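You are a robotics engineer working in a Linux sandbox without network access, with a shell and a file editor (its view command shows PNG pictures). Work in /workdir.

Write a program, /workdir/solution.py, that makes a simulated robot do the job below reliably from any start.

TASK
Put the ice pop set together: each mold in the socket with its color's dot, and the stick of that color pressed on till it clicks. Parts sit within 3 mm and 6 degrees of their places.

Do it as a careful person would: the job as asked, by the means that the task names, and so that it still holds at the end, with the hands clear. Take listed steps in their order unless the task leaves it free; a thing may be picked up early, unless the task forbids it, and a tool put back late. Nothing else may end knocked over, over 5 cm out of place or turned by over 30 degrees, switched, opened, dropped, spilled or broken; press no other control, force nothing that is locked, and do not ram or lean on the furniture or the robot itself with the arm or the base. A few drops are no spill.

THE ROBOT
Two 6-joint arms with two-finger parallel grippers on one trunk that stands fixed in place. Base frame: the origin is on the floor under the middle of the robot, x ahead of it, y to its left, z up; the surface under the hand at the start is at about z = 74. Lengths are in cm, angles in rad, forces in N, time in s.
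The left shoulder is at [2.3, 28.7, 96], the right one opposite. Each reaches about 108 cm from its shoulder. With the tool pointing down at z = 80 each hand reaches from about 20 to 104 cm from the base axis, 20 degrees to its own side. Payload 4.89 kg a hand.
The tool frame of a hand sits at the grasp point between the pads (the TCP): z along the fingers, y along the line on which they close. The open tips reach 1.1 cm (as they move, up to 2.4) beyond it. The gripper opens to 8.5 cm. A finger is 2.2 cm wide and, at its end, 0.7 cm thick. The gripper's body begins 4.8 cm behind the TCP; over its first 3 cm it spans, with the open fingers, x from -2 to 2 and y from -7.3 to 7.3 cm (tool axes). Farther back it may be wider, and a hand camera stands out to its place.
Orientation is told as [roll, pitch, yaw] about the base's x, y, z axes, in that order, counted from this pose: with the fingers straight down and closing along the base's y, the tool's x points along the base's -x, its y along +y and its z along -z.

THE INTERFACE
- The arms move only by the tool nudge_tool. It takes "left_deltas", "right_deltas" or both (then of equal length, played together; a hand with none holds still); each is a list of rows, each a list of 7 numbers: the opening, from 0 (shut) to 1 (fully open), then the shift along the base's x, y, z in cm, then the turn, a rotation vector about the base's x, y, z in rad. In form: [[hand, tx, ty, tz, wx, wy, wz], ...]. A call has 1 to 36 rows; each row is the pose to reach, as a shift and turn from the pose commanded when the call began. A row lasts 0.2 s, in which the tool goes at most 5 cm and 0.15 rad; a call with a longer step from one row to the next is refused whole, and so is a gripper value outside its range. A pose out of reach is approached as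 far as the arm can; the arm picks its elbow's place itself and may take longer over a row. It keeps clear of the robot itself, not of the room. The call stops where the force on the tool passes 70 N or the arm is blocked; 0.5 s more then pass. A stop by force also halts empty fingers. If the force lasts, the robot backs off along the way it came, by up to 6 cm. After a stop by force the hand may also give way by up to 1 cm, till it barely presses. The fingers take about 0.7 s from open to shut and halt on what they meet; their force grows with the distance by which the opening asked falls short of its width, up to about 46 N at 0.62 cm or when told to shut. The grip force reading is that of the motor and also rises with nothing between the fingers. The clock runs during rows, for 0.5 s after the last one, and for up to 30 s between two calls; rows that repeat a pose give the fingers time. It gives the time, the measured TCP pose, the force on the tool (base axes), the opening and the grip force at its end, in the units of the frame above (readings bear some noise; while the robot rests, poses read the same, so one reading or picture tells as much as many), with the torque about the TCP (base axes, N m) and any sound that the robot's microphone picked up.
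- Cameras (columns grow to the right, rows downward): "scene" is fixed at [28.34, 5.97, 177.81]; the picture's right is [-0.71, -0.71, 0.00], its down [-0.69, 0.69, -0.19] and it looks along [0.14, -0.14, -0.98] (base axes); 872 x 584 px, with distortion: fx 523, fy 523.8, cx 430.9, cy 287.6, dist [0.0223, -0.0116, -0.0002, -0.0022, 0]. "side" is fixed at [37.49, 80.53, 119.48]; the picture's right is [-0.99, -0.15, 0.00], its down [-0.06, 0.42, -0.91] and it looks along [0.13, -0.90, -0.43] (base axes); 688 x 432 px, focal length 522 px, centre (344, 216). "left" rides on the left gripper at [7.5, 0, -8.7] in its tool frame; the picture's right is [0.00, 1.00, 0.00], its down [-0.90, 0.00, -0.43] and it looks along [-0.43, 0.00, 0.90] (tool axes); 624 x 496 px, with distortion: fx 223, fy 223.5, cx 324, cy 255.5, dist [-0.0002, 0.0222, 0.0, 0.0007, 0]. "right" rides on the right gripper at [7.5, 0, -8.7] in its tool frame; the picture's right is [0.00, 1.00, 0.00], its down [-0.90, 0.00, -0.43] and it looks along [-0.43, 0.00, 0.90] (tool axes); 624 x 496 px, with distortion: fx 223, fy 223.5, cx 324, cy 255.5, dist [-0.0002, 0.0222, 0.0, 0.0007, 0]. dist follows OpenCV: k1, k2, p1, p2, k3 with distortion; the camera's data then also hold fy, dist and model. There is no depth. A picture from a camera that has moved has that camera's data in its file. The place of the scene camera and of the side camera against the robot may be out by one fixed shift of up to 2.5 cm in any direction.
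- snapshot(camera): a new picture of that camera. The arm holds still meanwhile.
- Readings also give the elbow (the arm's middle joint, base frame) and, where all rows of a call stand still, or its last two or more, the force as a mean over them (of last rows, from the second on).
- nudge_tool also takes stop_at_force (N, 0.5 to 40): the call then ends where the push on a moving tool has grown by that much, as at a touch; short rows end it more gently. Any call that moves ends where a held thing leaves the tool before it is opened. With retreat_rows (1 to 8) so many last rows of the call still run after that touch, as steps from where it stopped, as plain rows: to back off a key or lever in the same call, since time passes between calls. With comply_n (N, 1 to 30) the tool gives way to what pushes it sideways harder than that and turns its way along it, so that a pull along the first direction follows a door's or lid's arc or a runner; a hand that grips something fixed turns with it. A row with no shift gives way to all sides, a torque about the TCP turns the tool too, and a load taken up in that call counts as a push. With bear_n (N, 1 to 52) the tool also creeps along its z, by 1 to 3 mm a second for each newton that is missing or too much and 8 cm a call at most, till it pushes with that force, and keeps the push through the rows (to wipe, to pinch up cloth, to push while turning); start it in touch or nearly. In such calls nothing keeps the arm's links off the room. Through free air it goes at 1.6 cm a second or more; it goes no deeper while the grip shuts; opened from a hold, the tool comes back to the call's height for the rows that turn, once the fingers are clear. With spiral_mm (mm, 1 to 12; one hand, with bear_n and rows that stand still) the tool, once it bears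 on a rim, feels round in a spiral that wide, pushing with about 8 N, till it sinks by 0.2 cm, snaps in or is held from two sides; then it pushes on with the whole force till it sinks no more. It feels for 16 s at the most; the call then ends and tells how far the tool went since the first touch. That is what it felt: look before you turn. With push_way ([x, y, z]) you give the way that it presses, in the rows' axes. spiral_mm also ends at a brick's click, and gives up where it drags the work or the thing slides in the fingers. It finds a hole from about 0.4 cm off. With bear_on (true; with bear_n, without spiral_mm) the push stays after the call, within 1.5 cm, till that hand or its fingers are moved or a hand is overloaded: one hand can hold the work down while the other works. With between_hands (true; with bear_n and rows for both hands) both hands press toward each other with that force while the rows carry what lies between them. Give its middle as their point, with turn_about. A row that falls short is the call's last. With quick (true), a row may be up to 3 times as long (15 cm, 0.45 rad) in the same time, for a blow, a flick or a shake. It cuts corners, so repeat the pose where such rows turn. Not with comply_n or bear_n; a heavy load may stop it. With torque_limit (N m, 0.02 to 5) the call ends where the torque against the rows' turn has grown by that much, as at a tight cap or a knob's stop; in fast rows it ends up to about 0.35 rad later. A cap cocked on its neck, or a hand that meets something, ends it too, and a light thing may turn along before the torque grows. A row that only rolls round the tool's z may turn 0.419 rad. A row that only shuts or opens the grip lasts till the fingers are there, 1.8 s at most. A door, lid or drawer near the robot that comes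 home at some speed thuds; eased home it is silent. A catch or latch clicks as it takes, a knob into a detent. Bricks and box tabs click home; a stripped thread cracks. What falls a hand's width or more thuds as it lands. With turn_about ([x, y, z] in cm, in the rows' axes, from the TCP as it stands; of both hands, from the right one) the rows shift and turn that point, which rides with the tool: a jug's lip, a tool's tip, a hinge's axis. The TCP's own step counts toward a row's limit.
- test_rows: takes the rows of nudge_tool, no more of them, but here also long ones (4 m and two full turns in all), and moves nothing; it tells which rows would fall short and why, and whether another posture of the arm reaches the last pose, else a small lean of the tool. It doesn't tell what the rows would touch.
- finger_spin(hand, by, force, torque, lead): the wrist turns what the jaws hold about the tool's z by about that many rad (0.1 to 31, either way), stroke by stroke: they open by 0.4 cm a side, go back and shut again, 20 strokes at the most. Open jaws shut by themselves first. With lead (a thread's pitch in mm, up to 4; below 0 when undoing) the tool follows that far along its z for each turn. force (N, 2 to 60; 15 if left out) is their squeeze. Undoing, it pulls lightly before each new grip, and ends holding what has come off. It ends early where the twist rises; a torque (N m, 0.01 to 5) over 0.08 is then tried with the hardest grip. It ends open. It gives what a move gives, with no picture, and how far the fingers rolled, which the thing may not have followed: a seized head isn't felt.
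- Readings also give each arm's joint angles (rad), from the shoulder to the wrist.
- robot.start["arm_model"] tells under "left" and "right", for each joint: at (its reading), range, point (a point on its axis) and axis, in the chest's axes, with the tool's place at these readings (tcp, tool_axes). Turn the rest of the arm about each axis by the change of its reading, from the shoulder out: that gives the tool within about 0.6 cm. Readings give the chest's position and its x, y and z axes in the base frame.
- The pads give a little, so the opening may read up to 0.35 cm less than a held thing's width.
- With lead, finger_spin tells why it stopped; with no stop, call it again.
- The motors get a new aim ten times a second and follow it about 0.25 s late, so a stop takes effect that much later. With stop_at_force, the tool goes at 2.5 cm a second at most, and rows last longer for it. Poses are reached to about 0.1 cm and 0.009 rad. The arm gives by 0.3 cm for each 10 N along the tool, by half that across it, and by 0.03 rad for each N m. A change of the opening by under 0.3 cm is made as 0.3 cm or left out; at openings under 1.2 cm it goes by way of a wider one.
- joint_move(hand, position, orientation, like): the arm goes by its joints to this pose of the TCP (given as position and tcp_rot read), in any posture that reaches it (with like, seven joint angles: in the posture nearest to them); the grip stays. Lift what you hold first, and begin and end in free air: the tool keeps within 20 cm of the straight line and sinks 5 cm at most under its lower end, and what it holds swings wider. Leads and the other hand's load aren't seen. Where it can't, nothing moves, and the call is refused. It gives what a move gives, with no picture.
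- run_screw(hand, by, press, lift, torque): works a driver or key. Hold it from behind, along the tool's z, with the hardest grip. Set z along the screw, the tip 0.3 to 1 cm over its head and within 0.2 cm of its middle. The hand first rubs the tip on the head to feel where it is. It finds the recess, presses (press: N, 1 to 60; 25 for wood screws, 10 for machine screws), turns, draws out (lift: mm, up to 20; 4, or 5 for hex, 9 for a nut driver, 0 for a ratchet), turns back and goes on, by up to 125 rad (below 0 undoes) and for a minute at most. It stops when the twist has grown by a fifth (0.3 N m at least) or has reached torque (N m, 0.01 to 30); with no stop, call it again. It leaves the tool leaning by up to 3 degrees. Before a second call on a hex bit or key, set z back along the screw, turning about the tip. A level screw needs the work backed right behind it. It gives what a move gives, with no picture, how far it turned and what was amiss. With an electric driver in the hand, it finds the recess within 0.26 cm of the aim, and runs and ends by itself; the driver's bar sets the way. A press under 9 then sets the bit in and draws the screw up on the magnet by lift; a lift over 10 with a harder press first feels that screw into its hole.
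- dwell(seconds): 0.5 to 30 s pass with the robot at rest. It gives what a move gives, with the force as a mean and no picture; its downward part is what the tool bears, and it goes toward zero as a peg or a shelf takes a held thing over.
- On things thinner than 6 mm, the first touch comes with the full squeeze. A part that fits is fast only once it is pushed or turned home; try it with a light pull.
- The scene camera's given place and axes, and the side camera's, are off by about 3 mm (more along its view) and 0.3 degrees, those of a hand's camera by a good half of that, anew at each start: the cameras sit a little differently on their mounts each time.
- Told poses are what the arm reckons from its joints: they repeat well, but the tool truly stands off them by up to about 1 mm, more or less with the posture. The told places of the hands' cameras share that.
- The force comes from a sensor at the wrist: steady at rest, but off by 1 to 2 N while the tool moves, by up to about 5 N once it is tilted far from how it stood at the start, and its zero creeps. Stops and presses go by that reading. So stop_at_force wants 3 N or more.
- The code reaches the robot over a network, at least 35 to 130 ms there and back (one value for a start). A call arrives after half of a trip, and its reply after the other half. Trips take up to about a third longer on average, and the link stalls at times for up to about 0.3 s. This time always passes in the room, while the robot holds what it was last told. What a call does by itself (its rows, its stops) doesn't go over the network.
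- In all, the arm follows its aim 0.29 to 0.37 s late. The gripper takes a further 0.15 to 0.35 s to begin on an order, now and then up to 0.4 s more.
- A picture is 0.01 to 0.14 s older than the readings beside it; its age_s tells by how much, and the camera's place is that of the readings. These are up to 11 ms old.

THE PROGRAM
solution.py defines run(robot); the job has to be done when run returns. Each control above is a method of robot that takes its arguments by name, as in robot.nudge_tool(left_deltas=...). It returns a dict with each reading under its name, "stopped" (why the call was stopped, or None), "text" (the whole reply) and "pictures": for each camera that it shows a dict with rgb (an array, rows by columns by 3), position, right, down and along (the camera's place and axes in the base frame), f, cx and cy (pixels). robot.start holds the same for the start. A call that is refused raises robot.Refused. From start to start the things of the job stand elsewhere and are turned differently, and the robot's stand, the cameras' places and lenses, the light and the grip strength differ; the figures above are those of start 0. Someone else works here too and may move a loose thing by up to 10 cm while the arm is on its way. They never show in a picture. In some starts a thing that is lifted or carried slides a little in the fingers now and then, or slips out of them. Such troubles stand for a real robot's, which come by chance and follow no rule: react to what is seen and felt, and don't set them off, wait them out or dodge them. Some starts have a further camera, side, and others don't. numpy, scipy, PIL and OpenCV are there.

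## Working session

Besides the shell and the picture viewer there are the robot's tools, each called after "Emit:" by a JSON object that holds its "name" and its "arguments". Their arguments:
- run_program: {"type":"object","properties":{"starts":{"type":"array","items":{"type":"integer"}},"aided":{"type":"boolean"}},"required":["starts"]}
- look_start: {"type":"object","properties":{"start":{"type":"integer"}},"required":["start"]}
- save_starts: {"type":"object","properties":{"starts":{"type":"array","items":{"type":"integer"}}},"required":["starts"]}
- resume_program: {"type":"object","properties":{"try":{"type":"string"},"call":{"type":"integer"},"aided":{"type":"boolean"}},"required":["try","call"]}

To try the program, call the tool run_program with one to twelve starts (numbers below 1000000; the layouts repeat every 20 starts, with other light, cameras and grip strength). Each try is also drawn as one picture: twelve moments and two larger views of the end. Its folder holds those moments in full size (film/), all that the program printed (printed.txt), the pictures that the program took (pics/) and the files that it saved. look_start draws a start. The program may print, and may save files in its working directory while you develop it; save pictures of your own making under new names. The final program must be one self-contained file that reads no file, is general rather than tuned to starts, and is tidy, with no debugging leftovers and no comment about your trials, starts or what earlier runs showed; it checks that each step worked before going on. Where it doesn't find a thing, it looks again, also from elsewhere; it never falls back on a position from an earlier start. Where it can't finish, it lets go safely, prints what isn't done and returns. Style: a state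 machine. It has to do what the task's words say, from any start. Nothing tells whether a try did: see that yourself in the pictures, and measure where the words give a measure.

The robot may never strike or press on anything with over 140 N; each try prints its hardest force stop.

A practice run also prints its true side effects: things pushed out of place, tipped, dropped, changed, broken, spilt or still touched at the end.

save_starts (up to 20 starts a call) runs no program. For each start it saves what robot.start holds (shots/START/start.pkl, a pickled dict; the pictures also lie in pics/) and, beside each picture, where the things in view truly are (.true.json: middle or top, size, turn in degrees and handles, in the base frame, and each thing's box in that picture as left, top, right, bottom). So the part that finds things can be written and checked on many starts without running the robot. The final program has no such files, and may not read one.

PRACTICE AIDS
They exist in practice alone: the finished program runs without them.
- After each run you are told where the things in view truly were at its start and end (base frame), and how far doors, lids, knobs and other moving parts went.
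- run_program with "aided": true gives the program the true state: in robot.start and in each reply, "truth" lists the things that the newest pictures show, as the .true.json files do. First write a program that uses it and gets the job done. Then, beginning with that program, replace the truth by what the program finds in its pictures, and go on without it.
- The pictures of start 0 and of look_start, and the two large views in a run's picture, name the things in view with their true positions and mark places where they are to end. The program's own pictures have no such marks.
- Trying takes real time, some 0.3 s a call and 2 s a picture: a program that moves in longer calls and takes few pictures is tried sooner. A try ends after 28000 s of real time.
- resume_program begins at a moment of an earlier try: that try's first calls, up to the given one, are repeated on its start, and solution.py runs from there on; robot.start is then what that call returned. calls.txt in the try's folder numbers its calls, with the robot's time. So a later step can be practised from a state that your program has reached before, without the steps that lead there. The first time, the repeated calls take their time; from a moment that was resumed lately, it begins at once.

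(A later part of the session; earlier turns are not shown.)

```bash
cd /workdir && ls && wc -l src/*.py && cat mk.sh && cat src/a_geometry.py src/b_robot.py
```

```text
caselib.py
cases
core.py
dbg.py
dump.py
e1.py
e2.py
e3.py
explib.py
fit0.py
fit1.py
fit2.py
hs.py
mk.sh
moved.py
only_survey.py
pic.py
pics
replay.py
runs
shots
solution.py
src
src_v1
start0
t1.py
v
  196 src/a_geometry.py
  219 src/b_robot.py
  389 src/c_vision.py
  241 src/d_world.py
  316 src/e_plan.py
  474 src/f_job.py
 1835 total
#!/bin/bash
# mk.sh [extra dev files...]
cd /workdir; cat src/[a-f]_*.py > core.py; cat core.py "$@" > solution.py
"""Puts the ice pop set together with two arms and their hand cameras.

Every mold is taken by its rim and stood in the socket beside its dot. A lying stick is taken by
its blade, handed to the other hand, which holds its handle from above, and pressed on its mold
until it clicks. Lengths are in cm, angles in rad; a pose is a 4 x 4 matrix in the base frame.
"""
import enum
import itertools
from dataclasses import dataclass

import cv2
import numpy as np
from scipy.ndimage import map_coordinates
from scipy.optimize import least_squares
from scipy.spatial import ConvexHull, cKDTree
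from scipy.spatial.transform import Rotation

TABLE = 74.0
COLOURS = ("red", "green", "yellow", "blue")

PLATE_HALF = (12.8, 4.2)
PLATE_TOP = 0.8
SOCKET_PITCH = 6.24
SOCKET_Y = 0.8
SOCKET_TOP = 3.6
SOCKET_INNER = 1.73
SOCKET_OUTER = 2.15
DOT_Y = -2.92
DOT_RADIUS = 0.93
MOLD_HEIGHT = 8.5
BLADE_LENGTH = 6.0
LEAFLET_HALF = 21.0
LEAFLET_TOP = (15.0, 26.5)

X, Y, Z = np.eye(3)
FINGERS_DOWN = np.diag([-1.0, 1.0, -1.0])


class Trouble(Exception):
    """A step did not work out as it should."""


# ---------------------------------------------------------------------------------- geometry

def unit(vector):
    return vector / np.linalg.norm(vector)


def turn(vector):
    return cv2.Rodrigues(np.asarray(vector, float))[0]


def turn_vector(axes):
    return Rotation.from_matrix(axes).as_rotvec()


def angle_between(a, b):
    return np.arccos(np.clip(unit(a) @ unit(b), -1, 1))


def pose_of(position, axes=np.eye(3)):
    pose = np.eye(4)
    pose[:3, :3], pose[:3, 3] = axes, position
    return pose


def axes_of(z, y):
    """The frame with this z axis and a y axis as near to y as can be."""
    z = unit(z)
    y = unit(y - z * (y @ z))
    return np.column_stack([np.cross(y, z), y, z])


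def on_table(x, y, yaw):
    return pose_of([x, y, TABLE], turn(yaw * Z))


def placed(pose, points):
    return np.asarray(points) @ pose[:3, :3].T + pose[:3, 3]


def shifted(pose, shift):
    return pose_of(pose[:3, 3] + shift, pose[:3, :3])


def backed(pose, distance):
    return shifted(pose, -distance * pose[:3, 2])


def at_height(pose, height):
    return shifted(pose, (height - pose[2, 3]) * Z)


def nudged(pose, step):
    """The pose shifted by step[:3] and turned about its own origin by step[3:]."""
    return pose_of(pose[:3, 3] + step[:3], turn(step[3:6]) @ pose[:3, :3])


def step_between(start, end):
    return np.r_[end[:3, 3] - start[:3, 3], turn_vector(end[:3, :3] @ start[:3, :3].T)]


def distance_between(a, b):
    return np.linalg.norm(a[:3, 3] - b[:3, 3])


def circle(radius, z, centre=(0.0, 0.0), count=40):
    a = np.linspace(0, 2 * np.pi, count, endpoint=False)
    return np.c_[centre[0] + radius * np.cos(a), centre[1] + radius * np.sin(a), np.full(count, z)]


def cone(low_radius, low, high_radius, high, centre=(0.0, 0.0)):
    return np.r_[circle(low_radius, low, centre), circle(high_radius, high, centre)]


def corners(low, high):
    return np.array(list(itertools.product(*zip(low, high))), float)


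def bar(width, thickness, low, high, bevel):
    """The vertices of a box along z with bevelled edges."""
    a = np.array([-width / 2, -thickness / 2, low])
    b = np.array([width / 2, thickness / 2, high])
    return np.vstack([corners(a + bevel * (1 - axis), b - bevel * (1 - axis)) for axis in (X, Y, Z)])


def surface_points(pieces, spacing):
    points = []
    for piece in pieces:
        for a, b, c in piece[ConvexHull(piece).simplices]:
            count = int(max(np.linalg.norm([b - a, c - a, c - b], axis=1)) / spacing * 1.5) + 2
            u, v = np.meshgrid(*[np.linspace(0, 1, count)] * 2)
            inside = u + v <= 1.0001
            points.append(a + np.outer(u[inside], b - a) + np.outer(v[inside], c - a))
    points = np.vstack(points)
    return points[np.unique(np.round(points / spacing), axis=0, return_index=True)[1]]


# ------------------------------------------------------------------------------------ things

class Shape:
    """A union of convex pieces, with the attitudes in which it is likely to be found."""

    def __init__(self, pieces, spacing, attitudes=(), round_about_z=False):
        self.pieces = pieces
        self.vertices = np.vstack(pieces)
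        self.middle = (self.vertices.min(axis=0) + self.vertices.max(axis=0)) / 2
        self.surface = surface_points(pieces, spacing)
        self.round_about_z = round_about_z
        self.attitudes = [turn(yaw * Z) @ turn(np.radians(tilt) * Y) @ turn(np.radians(roll) * Z)
                          for tilt, roll, yaws in attitudes
                          for yaw in np.linspace(0, 2 * np.pi, yaws, endpoint=False)]

    def at(self, pose):
        return [placed(pose, piece) for piece in self.pieces]

    def lowest(self, pose):
        return (self.vertices @ pose[2, :3]).min() + pose[2, 3]

    def resting(self, x, y, axes):
        """The pose with these axes that touches the table, its middle above (x, y)."""
        pose = pose_of(np.array([x, y, 0.0]) - axes @ self.middle, axes)
        return shifted(pose, (TABLE - self.lowest(pose)) * Z)


def slot_x(slot):
    return (slot - 1.5) * SOCKET_PITCH


# A mold's origin is the middle of its foot. A stick's is the underside of its disc, with z toward
# the handle and y across the flat faces; a pop is a stick with its mold on. The leaflet's origin
# is the middle of its lower front edge.
MOLD = Shape([cone(1.58, 0, 1.63, 2.9), cone(1.63, 2.9, 2.07, MOLD_HEIGHT)], 0.5,
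             [(0, 0, 1), (180, 0, 1), (87, 0, 24), (55, 0, 12)], round_about_z=True)
STICK = Shape([bar(2.1, 1.17, 0, 4.58, 0.25), cone(2.34, 0, 2.34, 0.35), cone(1.57, -0.6, 1.57, 0),
               bar(1.06, 0.36, -BLADE_LENGTH, 0, 0.04)], 0.35,
              [(106, 0, 24), (112, 90, 24), (73, 0, 24), (70, 90, 24), (0, 0, 10), (35, 0, 12),
               (145, 0, 12), (180, 0, 6)])
POP = Shape([piece - MOLD_HEIGHT * Z for piece in MOLD.pieces] + STICK.pieces[:2], 0.5)
BLOCK = Shape([corners((-11.5, -2.6, 0), (11.5, 2.6, 6))], 0.5, [(0, 0, 30)])
STAND = Shape([corners((-PLATE_HALF[0], -PLATE_HALF[1], 0), (*PLATE_HALF, PLATE_TOP))]
              + [cone(SOCKET_OUTER, PLATE_TOP, SOCKET_OUTER, SOCKET_TOP, (slot_x(slot), SOCKET_Y))
                 for slot in range(4)], 0.6)
LEAFLET = Shape([np.array([[x, y, z] for x, z in ((0, 0), LEAFLET_TOP, (LEAFLET_TOP[0], 0))
                           for y in (-LEAFLET_HALF, LEAFLET_HALF)], float)], 1.2)


@dataclass(eq=False)
class Thing:
    name: str
    shape: Shape
    colour: str = None
    pose: np.ndarray = None
    fitted: bool = False
    tries: int = 0
    searches: int = 0


# ------------------------------------------------------------------------------------- robot

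FULL_OPENING = 8.5
LINK_RADIUS = 6.5


def tip_reach(width):
    """How far the finger tips stand beyond the TCP at this opening."""
    return min(2.45, np.sqrt(5.7 ** 2 - (width / 2 - 0.5) ** 2) - 3.2)


def gripper_boxes(width, shut_to=None):
    """The hand as boxes (low corner, high corner) in the tool frame, for its side y > 0.

    With shut_to they cover all that the fingers sweep on their way to that opening.
    """
    half, tip = width / 2, tip_reach(width)
    inner, end = (half, tip) if shut_to is None else (-1.0, tip_reach(shut_to))
    return np.array([[(-1.1, inner, tip - 1.6), (1.1, half + 0.85, end)],
                     [(-1.1, inner, tip - 3.6), (1.1, half + 1.3, end - 1.6)],
                     [(-1.5, inner, tip - 4.6), (1.5, half + 2.2, end - 3.6)],
                     [(-2.0, inner, tip - 6.0), (2.0, half + 3.1, end - 4.6)],
                     [(-2.0, inner, tip - 7.3), (2.0, half * 0.6 + 4.8, end - 6.0)],
                     [(-2.0, -1.0, -10.0), (2.0, 7.2, -4.8)],
                     [(-3.9, -1.0, -19.0), (3.9, 4.3, -6.5)],
                     [(3.0, -1.0, -13.0), (10.5, 2.2, -7.3)]])


def box_pieces(boxes):
    return [corners(low, high) * (1, side, 1) for low, high in boxes for side in (1, -1)]


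def box_distance(boxes, tool, points):
    """The least signed distance from the points to the boxes, which are mirrored in y."""
    local = (points - tool[:3, 3]) @ tool[:3, :3]
    local = local[np.linalg.norm(local + 6 * Z, axis=1) < 20]
    if not len(local):
        return np.inf
    local[:, 1] = np.abs(local[:, 1])
    gap = np.maximum(boxes[:, None, 0] - local, local - boxes[:, None, 1])
    return (np.linalg.norm(np.maximum(gap, 0), axis=2) + np.minimum(gap.max(axis=2), 0)).min()


class Arm:
    """Closed-form kinematics of one arm with its elbow up.

    A posture is (heading, shoulder, elbow, wrist pitch, wrist swing, wrist roll).
    """

    def __init__(self, model, chest):
        point, axis = np.array(model["point"]) + chest, np.array(model["axis"])
        upper = point[3] - point[1]
        self.base = np.r_[point[0, :2], point[1, 2]]
        self.upper = np.linalg.norm(upper - axis[1] * (upper @ axis[1]))
        self.fore = np.linalg.norm(point[4] - point[3])
        self.offset = -((point[5] - point[0]) @ axis[1])
        self.wrist = abs((point[6] - point[5]) @ axis[5])
        self.tool = abs((np.array(model["tcp"]) + chest - point[5]) @ axis[6])
        self.range = np.array(model["range"])[[1, 3, 4, 6]]

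    def posture(self, pose):
        """The posture that reaches the pose, or None."""
        centre = pose[:3, 3] - self.tool * pose[:3, 2] - self.base
        radius = np.hypot(*centre[:2])
        if radius < abs(self.offset) + 6:
            return None
        heading = np.arctan2(centre[1], centre[0]) + np.arcsin(self.offset / radius)
        m = turn(-heading * Z) @ pose[:3, :3] @ FINGERS_DOWN
        pitch, swing, roll = np.arctan2(m[0, 2], m[2, 2]), -np.arcsin(m[1, 2]), np.arctan2(m[1, 0], m[1, 1])
        ahead = np.sqrt(radius ** 2 - self.offset ** 2) - self.wrist * np.cos(pitch)
        above = centre[2] + self.wrist * np.sin(pitch)
        bend = (ahead ** 2 + above ** 2 - self.upper ** 2 - self.fore ** 2) / (2 * self.upper * self.fore)
        if abs(bend) >= 1:
            return None
        elbow = np.arccos(bend)
        shoulder = np.arctan2(ahead, above) - np.arctan2(self.fore * np.sin(elbow), self.upper + self.fore * bend)
        return np.array([heading, shoulder, elbow, pitch, swing, roll])

    def margin(self, pose):
        """How far the arm at this pose is from its joint limits and singular postures."""
        posture = self.posture(pose)
        if posture is None:
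            return -1.0
        _, shoulder, elbow, pitch, swing, roll = posture
        joints = np.array([shoulder, elbow, shoulder + elbow - pitch, roll])
        return min((joints - self.range[:, 0]).min(), (self.range[:, 1] - joints).min(), 1.35 - abs(swing))

    @staticmethod
    def tool_axes(posture):
        heading, _, _, pitch, swing, roll = posture
        return turn(heading * Z) @ turn(pitch * Y) @ turn(swing * X) @ turn(roll * Z) @ FINGERS_DOWN

    def links(self, pose):
        """Centres of balls of LINK_RADIUS that cover the forearm and the wrist."""
        centre = pose[:3, 3] - self.tool * pose[:3, 2]
        posture = self.posture(pose)
        if posture is None:
            return centre[None]
        heading, shoulder, _, pitch, _, _ = posture
        frame = turn(heading * Z)
        elbow = self.base + frame @ (self.upper * turn(shoulder * Y) @ Z)
        inner = centre - self.wrist * frame @ turn(pitch * Y) @ X
        outer = inner + self.offset * frame @ Y
        return np.vstack([np.linspace(elbow, outer, 8), np.linspace(outer, inner, 3)[1:],
                          np.linspace(inner, centre, 3)[1:], centre + 5 * pose[:3, 2]])


class Hand:
    """One arm with its gripper: its newest readings and its motions."""

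    def __init__(self, robot, name, hands):
        self.robot, self.name, self.hands = robot, name, hands
        self.side = 1 if name == "left" else -1
        self.arm = Arm(robot.start["arm_model"][name], np.array(robot.start["chest position"]))
        self.read(robot.start)
        self.aim = self.pose
        self.opening = FULL_OPENING
        self.mount = np.eye(4)
        self.part = None
        self.part_in_tool = None
        self.clicked = False

    @property
    def other(self):
        return next(hand for hand in self.hands if hand is not self)

    @property
    def grips(self):
        return self.width > self.opening + 0.12 and self.squeeze > 4

    def read(self, reply):
        axes = Rotation.from_euler("xyz", reply[self.name + "_tcp_rot"]).as_matrix() @ FINGERS_DOWN
        self.pose = pose_of(reply[self.name + "_position"], axes)
        self.force = np.array(reply[self.name + "_force"])
        self.width = reply[self.name + "_grip_width"]
        self.squeeze = reply[self.name + "_gripper_force"]

    def hold(self, part, part_in_tool):
        """Notes what the hand holds; a round part counts as turned with its y axis along the tool's."""
        if part.shape.round_about_z:
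            part_in_tool = pose_of(part_in_tool[:3, 3], axes_of(part_in_tool[:3, 2], Y))
        self.part, self.part_in_tool = part, part_in_tool
        part.pose = self.part_pose()

    def part_pose(self):
        return self.pose @ self.part_in_tool

    def tool_for(self, part_pose):
        """The tool pose that brings the held part to this pose."""
        return part_pose @ np.linalg.inv(self.part_in_tool)

    def send(self, poses, loaded=False, **options):
        """Plays the poses as one call and tells why it was stopped, if it was."""
        rows = [[self.opening / FULL_OPENING, *step_between(self.aim, pose).tolist()] for pose in poses]
        try:
            reply = self.robot.nudge_tool(**{self.name + "_deltas": rows}, **options)
        except self.robot.Refused as refusal:
            raise Trouble(f"the {self.name} hand's move was refused: {refusal}") from None
        for hand in self.hands:
            hand.read(reply)
        heard = str(reply.get("heard", "")).lower()
        self.clicked |= "snap" in heard or "click" in heard
        if reply["stopped"]:
            self.aim = self.pose
        elif loaded:
            self.aim = poses[-1]
        else:
            self.aim = nudged(poses[-1], 0.3 * step_between(poses[-1], self.pose))
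        if self.part is not None:
            self.part.pose = self.part_pose()
        return reply["stopped"]

    def follow(self, poses):
        """Moves through free air; raises Trouble if the hand does not get there or loses its part."""
        for first in range(0, len(poses), 21):
            stopped = self.send(poses[first:first + 21])
            if self.part is not None and not self.grips:
                raise Trouble(f"the {self.part.name} slipped out of the {self.name} hand")
            if stopped:
                raise Trouble(f"the {self.name} hand was stopped: {stopped}")
        if distance_between(self.pose, poses[-1]) > 1:
            raise Trouble(f"the {self.name} hand fell short of its aim")

    def line(self, target, stride):
        step = step_between(self.aim, target)
        count = int(max(np.linalg.norm(step[:3]) / stride, np.linalg.norm(step[3:]) / 0.13)) + 1
        return [nudged(self.aim, step * k / count) for k in range(1, count + 1)]

    def slide(self, target, stride=3.0):
        self.follow(self.line(target, stride))

    def feel(self, target, force):
        """Moves straight to the target, or until it touches; tells whether it touched."""
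        return bool(self.send(self.line(target, max(0.5, distance_between(self.aim, target) / 30)), stop_at_force=force))

    def swing(self, start, target):
        """Poses along the straight line, turning the way that the joints allow."""
        first, last = self.arm.posture(start), self.arm.posture(target)
        if first is None or last is None:
            return None
        count = int(distance_between(start, target) / 4.2) + 1
        while True:
            poses = [pose_of(start[:3, 3] + share * (target - start)[:3, 3],
                             self.arm.tool_axes(first + share * (last - first)))
                     for share in np.linspace(0, 1, count + 1)]
            most = max(np.linalg.norm(step_between(a, b)[3:]) for a, b in zip(poses, poses[1:]))
            if most < 0.135:
                return poses[1:]
            count = int(count * most / 0.135) + 1

    def set_opening(self, width):
        self.opening = float(np.clip(width, 0, FULL_OPENING))
        self.send([self.aim])

    def release(self, width):
        self.part = None
        self.set_opening(width)
```

```bash
cd /workdir && cat src/c_vision.py
```

```text
# ------------------------------------------------------------------------------------ vision

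def outline(points):
    return points[cv2.convexHull(points.astype(np.float32), returnPoints=False)[:, 0]]


def paint(mask, polygons, corner=(0, 0)):
    for polygon in polygons:
        cv2.fillConvexPoly(mask, np.round((polygon - corner) * 16).astype(np.int32), 1, shift=4)
    return mask


def grown(mask, pixels):
    kernel = cv2.getStructuringElement(cv2.MORPH_ELLIPSE, (2 * pixels + 1, 2 * pixels + 1))
    return cv2.dilate(mask.astype(np.uint8), kernel) > 0


def spread(seeds, allowed):
    """The seeds, and the allowed pixels that hang together with them."""
    region = seeds
    for _ in range(12):
        region = seeds | (grown(region, 1) & allowed)
    return region


def sample(image, pixels, outside):
    """The image's values at the pixels nearest to these."""
    index = np.round(pixels).astype(int)
    x, y = index[..., 0], index[..., 1]
    inside = (x >= 0) & (y >= 0) & (x < image.shape[1]) & (y < image.shape[0])
    return np.where(inside, image[y * inside, x * inside], outside)


def profiles(image, pixels, normals, offsets):
    along = pixels[:, None] + offsets[None, :, None] * normals[:, None]
    return map_coordinates(image, [along[..., 1], along[..., 0]], order=1, mode="nearest")


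def outline_distance(pixels, polygons):
    """The signed distance of each pixel from a union of convex polygons."""
    distances = []
    for polygon in polygons:
        side = np.roll(polygon, -1, axis=0) - polygon
        normal = side[:, ::-1] * (1, -1) / (np.linalg.norm(side, axis=1)[:, None] + 1e-9)
        distances.append((pixels @ normal.T - (normal * polygon).sum(axis=1)).max(axis=1))
    return np.min(distances, axis=0)


def softened(residuals, scale):
    """Residuals whose squares grow only slowly beyond the scale."""
    return np.sign(residuals) * scale * np.sqrt(np.log1p((residuals / scale) ** 2))


class View:
    """A hand camera's picture, freed of distortion and colour cast, with its geometry."""

    def __init__(self, picture, hand):
        self.hand = hand
        self.focus = np.array([picture["f"], picture.get("fy", picture["f"])])
        self.centre = np.array([picture["cx"], picture["cy"]]) - 0.5
        self.told = pose_of(picture["position"], axes_of(np.array(picture["along"]), np.array(picture["down"])))
        self.camera = self.told @ hand.mount

        height, width = picture["rgb"].shape[:2]
        lens = np.array([[self.focus[0], 0, self.centre[0]], [0, self.focus[1], self.centre[1]], [0, 0, 1]])
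        distortion = np.array(picture.get("dist", np.zeros(5)), float)
        u, v = cv2.initUndistortRectifyMap(lens, distortion, None, lens, (width, height), cv2.CV_32FC1)
        image = cv2.remap(picture["rgb"], u, v, cv2.INTER_CUBIC).astype(np.float32) / 255
        image = cv2.GaussianBlur(image, (0, 0), 0.6)
        self.blind = (u < 3) | (v < 3) | (u > width - 4) | (v > height - 4)
        self.blind |= self.covered(self.robot_pieces(), 2)

        _, saturation, value = cv2.split(cv2.cvtColor(image, cv2.COLOR_RGB2HSV))
        grey = (saturation < 0.22) & (value > 0.2) & ~self.blind
        white = np.median(image[grey], axis=0) if grey.any() else np.full(3, 0.5)
        image *= (0.5 / white).astype(np.float32)
        hue, saturation, value = cv2.split(cv2.cvtColor(image, cv2.COLOR_RGB2HSV))
        self.light = image.mean(axis=2)
        self.chroma = saturation * value
        vivid = (saturation > 0.36) & (self.chroma > 0.05)
        warm = vivid & (hue > 20) & (hue < 66)
        golden = warm & (hue + 25 * (saturation - 0.75) > 39.5)
        wood = grown(~grown(~warm | golden, 2), 3) & warm
        pale = (saturation > 0.21) & (self.chroma > 0.075)
        hues = {"red": (hue < 16) | (hue > 340), "green": (hue > 98) & (hue < 150), "blue": (hue > 209) & (hue < 245)}
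        self.masks = {colour: spread(vivid & alike, pale & alike) for colour, alike in hues.items()}
        self.masks["yellow"] = spread(golden | (warm & ~wood & grown(golden, 3)), pale & ~vivid & (hue > 30) & (hue < 60))
        self.masks["wood"] = wood & ~golden
        self.uncoloured = ~np.any([vivid, *self.masks.values()], axis=0) & ~self.blind
        self.plain = self.uncoloured & (value > np.where(saturation < 0.3, 0.09, 0.17))
        self.wall = self.plain & (cv2.blur(image[..., 1] / (self.light + 0.02), (5, 5)) > 1.005)
        self.edge_cache = {}

    def robot_pieces(self):
        own, other = self.hand, self.hand.other
        pieces = [placed(own.pose, piece) for piece in box_pieces(gripper_boxes(own.width)[:-1])]
        pieces += [placed(other.pose, piece) for piece in box_pieces(gripper_boxes(other.width))]
        ball = LINK_RADIUS * np.r_[np.eye(3), -np.eye(3), corners(-np.ones(3), np.ones(3)) * 0.6]
        for centre in np.r_[own.arm.links(own.pose)[:8], other.arm.links(other.pose)]:
            if self.depth(centre) > LINK_RADIUS:
                pieces.append(centre + ball)
        return pieces

    def depth(self, points):
        return (points - self.camera[:3, 3]) @ self.camera[:3, 2]

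    def project(self, points, camera=None):
        camera = self.camera if camera is None else camera
        local = (points - camera[:3, 3]) @ camera[:3, :3]
        return local[..., :2] / np.maximum(local[..., 2:], 0.3) * self.focus + self.centre

    def ground(self, pixel, height):
        """The point at this height that the pixel shows; far away if there is none."""
        ray = self.camera[:3, :3] @ np.r_[(pixel - self.centre) / self.focus, 1]
        return self.camera[:3, 3] + ray * (height - self.camera[2, 3]) / min(ray[2], -1e-3)

    def polygons(self, pieces):
        return [outline(self.project(piece)) for piece in pieces if self.depth(piece).max() > 1]

    def covered(self, pieces, margin=0):
        mask = paint(np.zeros(self.blind.shape, np.uint8), self.polygons(pieces))
        return grown(mask, margin) if margin else mask > 0

    def blobs(self, mask):
        """The connected regions of a mask, as arrays of pixels."""
        count, labels, stats, _ = cv2.connectedComponentsWithStats(mask.astype(np.uint8))
        for label in range(1, count):
            left, top, width, height, area = stats[label]
            if area >= 8:
                rows, columns = np.nonzero(labels[top:top + height, left:left + width] == label)
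                yield np.c_[columns + left, rows + top].astype(float)

    def edges(self, colour):
        """Subpixel points on the outlines of a colour, and the pixels just outside of them."""
        if colour not in self.edge_cache:
            points, beyond = [np.zeros((0, 2))], [np.zeros((0, 2))]
            offsets = np.arange(-2.5, 2.6, 0.25)
            mask = self.masks[colour].astype(np.uint8)
            for contour in cv2.findContours(mask, cv2.RETR_EXTERNAL, cv2.CHAIN_APPROX_NONE)[0]:
                if len(contour) < 14:
                    continue
                pixels = contour[:, 0].astype(float)
                tangent = np.roll(pixels, -2, axis=0) - np.roll(pixels, 2, axis=0)
                normals = tangent[:, ::-1] * (-1, 1) / (np.linalg.norm(tangent, axis=1)[:, None] + 1e-9)
                fall = -np.gradient(profiles(self.chroma, pixels, normals, offsets), axis=1)
                weight = np.maximum(fall, 0) ** 3 + 1e-15
                edge = pixels + (weight @ offsets / weight.sum(axis=1))[:, None] * normals
                clean = sample(self.uncoloured, pixels + 3 * normals, False)
                points.append(np.where(clean[:, None], edge, pixels))
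                beyond.append(pixels + 3 * normals)
            self.edge_cache[colour] = np.vstack(points), np.vstack(beyond)
        return self.edge_cache[colour]

    def match(self, points, inward, image, hidden, reach):
        """Finds the edge near each point at which the image falls, seen from its inward side.

        Gives which points were visible, which were found, the places found and the normals.
        """
        pixels = self.project(points)
        tangent = self.project(points + 0.05 * np.cross(inward[0], inward[1])) - pixels
        normals = tangent[:, ::-1] * (1, -1) / (np.linalg.norm(tangent, axis=1)[:, None] + 1e-9)
        normals *= -np.sign(((self.project(points + 0.05 * inward[0]) - pixels) * normals).sum(axis=1))[:, None]
        visible = self.depth(points) > 2
        for side in (-2, 2):
            visible &= ~sample(hidden, pixels + side * normals, True)
        offsets = np.arange(-reach - 1, reach + 1.1, 0.5)
        values = profiles(image, pixels, normals, offsets)
        fall = np.maximum(values[:, :-4] - values[:, 4:], 0)
        offsets = offsets[2:-2]
        peak = offsets[(fall * np.exp(-(offsets / reach) ** 2)).argmax(axis=1)]
        weight = fall ** 4 * (np.abs(offsets - peak[:, None]) <= 1.5) + 1e-15
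        found = visible & (weight.max(axis=1) > 0.035 ** 4)
        return visible, found, pixels + (weight @ offsets / weight.sum(axis=1))[:, None] * normals, normals


class Evidence:
    """What one view says about one coloured thing, given all else that is known.

    screens may stand in front of it, twins have its colour, and clutter has specks of its colour.
    """

    def __init__(self, view, thing, screens, twins, clutter):
        self.view, self.thing = view, thing
        self.screens = [(view.depth(piece).min(), piece) for piece in screens]
        self.explained = view.covered(twins, 3) | view.blind
        self.clutter = view.covered(clutter, 2)
        self.own = view.masks[thing.colour] & ~self.explained
        self.bare = view.plain & ~grown(view.masks[thing.colour], 1)
        self.stray = self.own & ~self.clutter
        count, self.labels = cv2.connectedComponents(self.own.astype(np.uint8))
        self.stray_area = np.bincount(self.labels[self.stray], minlength=count)

    def in_front(self, pose):
        """Outlines of what may hide the thing, or None if the thing is not before the camera."""
        depths = self.view.depth(placed(pose, self.thing.shape.vertices))
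        if depths.min() < 2:
            return None
        return self.view.polygons([piece for depth, piece in self.screens if depth < depths.max()])

    def edge_points(self, pose, gate):
        """Outline points near the thing at this pose, and which of them surely are its own edge."""
        view, shape = self.view, self.thing.shape
        points, beyond = view.edges(self.thing.colour)
        screens = self.in_front(pose)
        if not len(points) or screens is None:
            return points[:0], np.zeros(0, bool)
        pixels_per_cm = view.focus[0] / view.depth(placed(pose, shape.middle))
        near = outline_distance(points, view.polygons(shape.at(pose))) < max(2.5, gate * pixels_per_cm)
        near &= ~sample(self.explained, points, True)
        near &= np.arange(len(points)) % (1 + near.sum() // 350) == 0
        hidden = grown(paint(np.zeros(view.blind.shape, np.uint8), screens), 1)
        return points[near], sample(view.plain & ~hidden, beyond[near], False)

    def tally(self, pose):
        """Pixel counts for the thing at this pose: as expected, bare, and of its colour beside it."""
        screens = self.in_front(pose)
        if screens is None:
            return np.zeros(3)
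        polygons = self.view.polygons(self.thing.shape.at(pose))
        pixels, size = np.vstack(polygons), self.own.shape[::-1]
        low = np.clip(pixels.min(axis=0) - 3, 0, size).astype(int)
        high = np.clip(pixels.max(axis=0) + 4, 0, size).astype(int)
        if (high <= low).any():
            return np.zeros(3)
        window = np.s_[low[1]:high[1], low[0]:high[0]]
        drawn, hidden = (paint(np.zeros((high - low)[::-1], np.uint8), item, low) > 0 for item in (polygons, screens))
        shown = drawn & self.own[window]
        touched = np.unique(self.labels[window][shown])
        covered = grown(drawn, 1) & self.stray[window] & np.isin(self.labels[window], touched)
        return np.array([shown.sum(), (drawn & self.bare[window] & ~hidden).sum(),
                         self.stray_area[touched].sum() - covered.sum()], float)

    def blobs(self):
        """The regions of the thing's colour that nothing else accounts for."""
        return [blob for blob in self.view.blobs(self.own) if sample(self.clutter, blob, True).mean() < 0.85]


def misfit(evidence, pose):
    """The share of pixels that speak against the thing being at this pose."""
    shown, bare, beside = sum(item.tally(pose) for item in evidence)
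    return (bare + beside) / (shown + bare + beside) if shown > 20 else 1.0


def fit_outline(evidence, pose, prior, gates=(1.2, 0.3)):
    """The pose at which the thing's outline best matches the views; prior(pose) adds residuals."""
    shape = evidence[0].thing.shape
    for gate in gates:
        data = [(item.view, *item.edge_points(pose, gate)) for item in evidence]
        data = [item for item in data if len(item[1]) > 8]
        if not data:
            break

        def residuals(step, start=pose, data=data, scale=0.5 + 2 * gate):
            moved = nudged(start, step)
            pieces = shape.at(moved)
            rows = [0.5 * step, prior(moved)]
            for view, points, clean in data:
                gap = outline_distance(points, [outline(view.project(piece)) for piece in pieces])
                rows.append(softened(np.where(clean, gap, np.maximum(gap - 0.5, 0)), scale))
            return np.concatenate(rows)

        result = least_squares(residuals, np.zeros(6), x_scale=[1, 1, 1, 0.2, 0.2, 0.2], ftol=1e-3, max_nfev=20)
        pose = nudged(pose, result.x)
    return pose


def resting_prior(shape):
    """Loose things touch the table; a block, and a mold that nearly stands, stand level."""
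    def prior(pose):
        lean = pose[:2, 2] * (shape is BLOCK or (shape is MOLD and abs(pose[2, 2]) > 0.95))
        return softened(np.r_[(shape.lowest(pose) - TABLE) / 0.04, lean / 0.005], 6)
    return prior


def nearness_prior(expected, shift, angle):
    return lambda pose: softened(2 * step_between(expected, pose) / np.repeat([shift, angle], 3), 6)


def held_prior(hand):
    """A held part may slide and swing between the pads, but it stays midway and square to them."""
    def prior(pose):
        local = np.linalg.inv(hand.pose) @ pose
        slide = step_between(hand.part_in_tool, local)[[0, 2, 4]] / [0.1, 0.04, 0.015]
        return np.r_[softened(slide, 6), local[1, 3] / 0.02, local[1, 2] / 0.002, local[1, 0] * local[1, 1] / 0.002]
    return prior


def guesses(view, blob, shape, lift):
    """The few poses, lift above the table, whose outlines are most like the blob."""
    middle = blob.mean(axis=0)
    size = int(np.abs(blob - middle).max() * 2.6) + 12
    corner = np.round(middle - size / 2)
    seen = np.zeros((size, size), bool)
    seen[tuple((blob - corner).astype(int).T[::-1])] = True
    scored = []
    for axes in shape.attitudes:
        centred = shifted(shape.resting(0, 0, axes), lift * Z)
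        height = placed(centred, shape.middle)[2]
        polygons = view.polygons(shape.at(shifted(centred, view.ground(middle, height) - height * Z)))
        moments = cv2.moments(paint(np.zeros((size, size), np.uint8), polygons, corner))
        if moments["m00"]:
            offset = middle - corner - np.array([moments["m10"], moments["m01"]]) / moments["m00"]
            drawn = paint(np.zeros((size, size), np.uint8), polygons, corner - offset) > 0
            scored.append(((drawn & seen).sum() / (drawn | seen).sum(),
                           shifted(centred, view.ground(middle + offset, height) - height * Z)))
    return [pose for likeness, pose in sorted(scored, key=lambda item: -item[0])[:4] if likeness > 0.3]


# Edge features are (points, inward directions, normals of their planes), in the thing's frame.

def line_features(start, end, inward, normal, count):
    points = np.linspace(start, end, count + 2)[1:-1]
    return np.array([points, np.tile(inward, (count, 1)), np.tile(normal, (count, 1))], float)


def ring_features(radius, z, centre, sense, count):
    points = circle(radius, z, centre, count)
    return np.array([points, sense * circle(1, 0, count=count), np.tile(Z, (count, 1))])


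def stand_features(view, pose, hidden):
    """The plate's outline, the socket rims and the dots, each with its image and what hides it."""
    eye = placed(np.linalg.inv(pose), view.camera[:3, 3])
    sides = []
    for out, along, (reach, half) in ((X, Y, PLATE_HALF), (Y, X, PLATE_HALF[::-1])):
        for sign in (1, -1):
            middle = sign * reach * out + (0.1 if sign * eye @ out > reach + 1 else PLATE_TOP) * Z
            sides.append(line_features(middle - half * along, middle + half * along, -sign * out, Z, int(3.5 * half)))
    rims = [ring_features(SOCKET_INNER, SOCKET_TOP, (slot_x(slot), SOCKET_Y), 1, 28) for slot in range(4)]
    dots = [ring_features(DOT_RADIUS, PLATE_TOP, (slot_x(slot), DOT_Y), -1, 20) for slot in range(4)]
    behind_sockets = hidden | view.covered(STAND.at(pose)[1:], 1)
    coloured = grown(~view.plain, 1)
    return [(np.hstack(sides), view.light, behind_sockets | coloured),
            (np.hstack(rims), view.light, hidden | coloured),
            (np.hstack(dots), view.chroma, behind_sockets)]


def leaflet_outline():
    top = np.array([LEAFLET_TOP[0], 0, LEAFLET_TOP[1]])
    up, half = unit(top), LEAFLET_HALF * Y
    normal = np.cross(Y, up)
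    return np.hstack([line_features(-half, half, up, normal, 24),
                      line_features(top - half, top + half, -up, normal, 12),
                      line_features(half, top + half, -Y, normal, 14),
                      line_features(-half, top - half, Y, normal, 14)])


def leaflet_features(view, pose, hidden):
    return [(leaflet_outline(), view.light, hidden)]


def track(features, pose, views, hidden, reaches, calibrate=False):
    """Fits a level thing's edges to the views.

    Gives its pose, how many edge points were met, how many were visible, and, with calibrate,
    the correction of the camera's place on its mount.
    """
    mount = np.eye(4)
    for reach in reaches:
        data, visible_count = [], 0
        for view, mask in zip(views, hidden):
            for (points, *directions), image, covered in features(view, pose, mask):
                directions = np.array(directions) @ pose[:3, :3].T
                visible, found, pixels, normals = view.match(placed(pose, points), directions, image, covered, reach)
                data.append((view, points[found], pixels[found], normals[found]))
                visible_count += visible.sum()

        def unpack(x, start=pose):
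            return nudged(start, np.r_[x[:3], 0, 0, x[3]]), nudged(np.eye(4), x[4:]) if calibrate else np.eye(4)

        def gaps(x, data=data, unpack=unpack):
            moved, change = unpack(x)
            return np.concatenate([((view.project(placed(moved, points), view.camera @ change) - pixels)
                                    * normals).sum(axis=1) for view, points, pixels, normals in data])

        def residuals(x, gaps=gaps, unpack=unpack, scale=0.2 * reach):
            moved, change = unpack(x)
            error = step_between(np.eye(4), mount @ change) / np.repeat([0.2, 0.004], 3)
            return np.r_[softened(gaps(x), scale), x[:4], (moved[2, 3] - TABLE) / 0.04, error]

        x = least_squares(residuals, np.zeros(10 if calibrate else 4), x_scale="jac", ftol=1e-4, max_nfev=15).x
        met = int((np.abs(gaps(x)) < 1.2).sum())
        pose, change = unpack(x)
        mount = mount @ change
        for view in views:
            view.camera = view.camera @ change
    return pose, met, visible_count, mount
```

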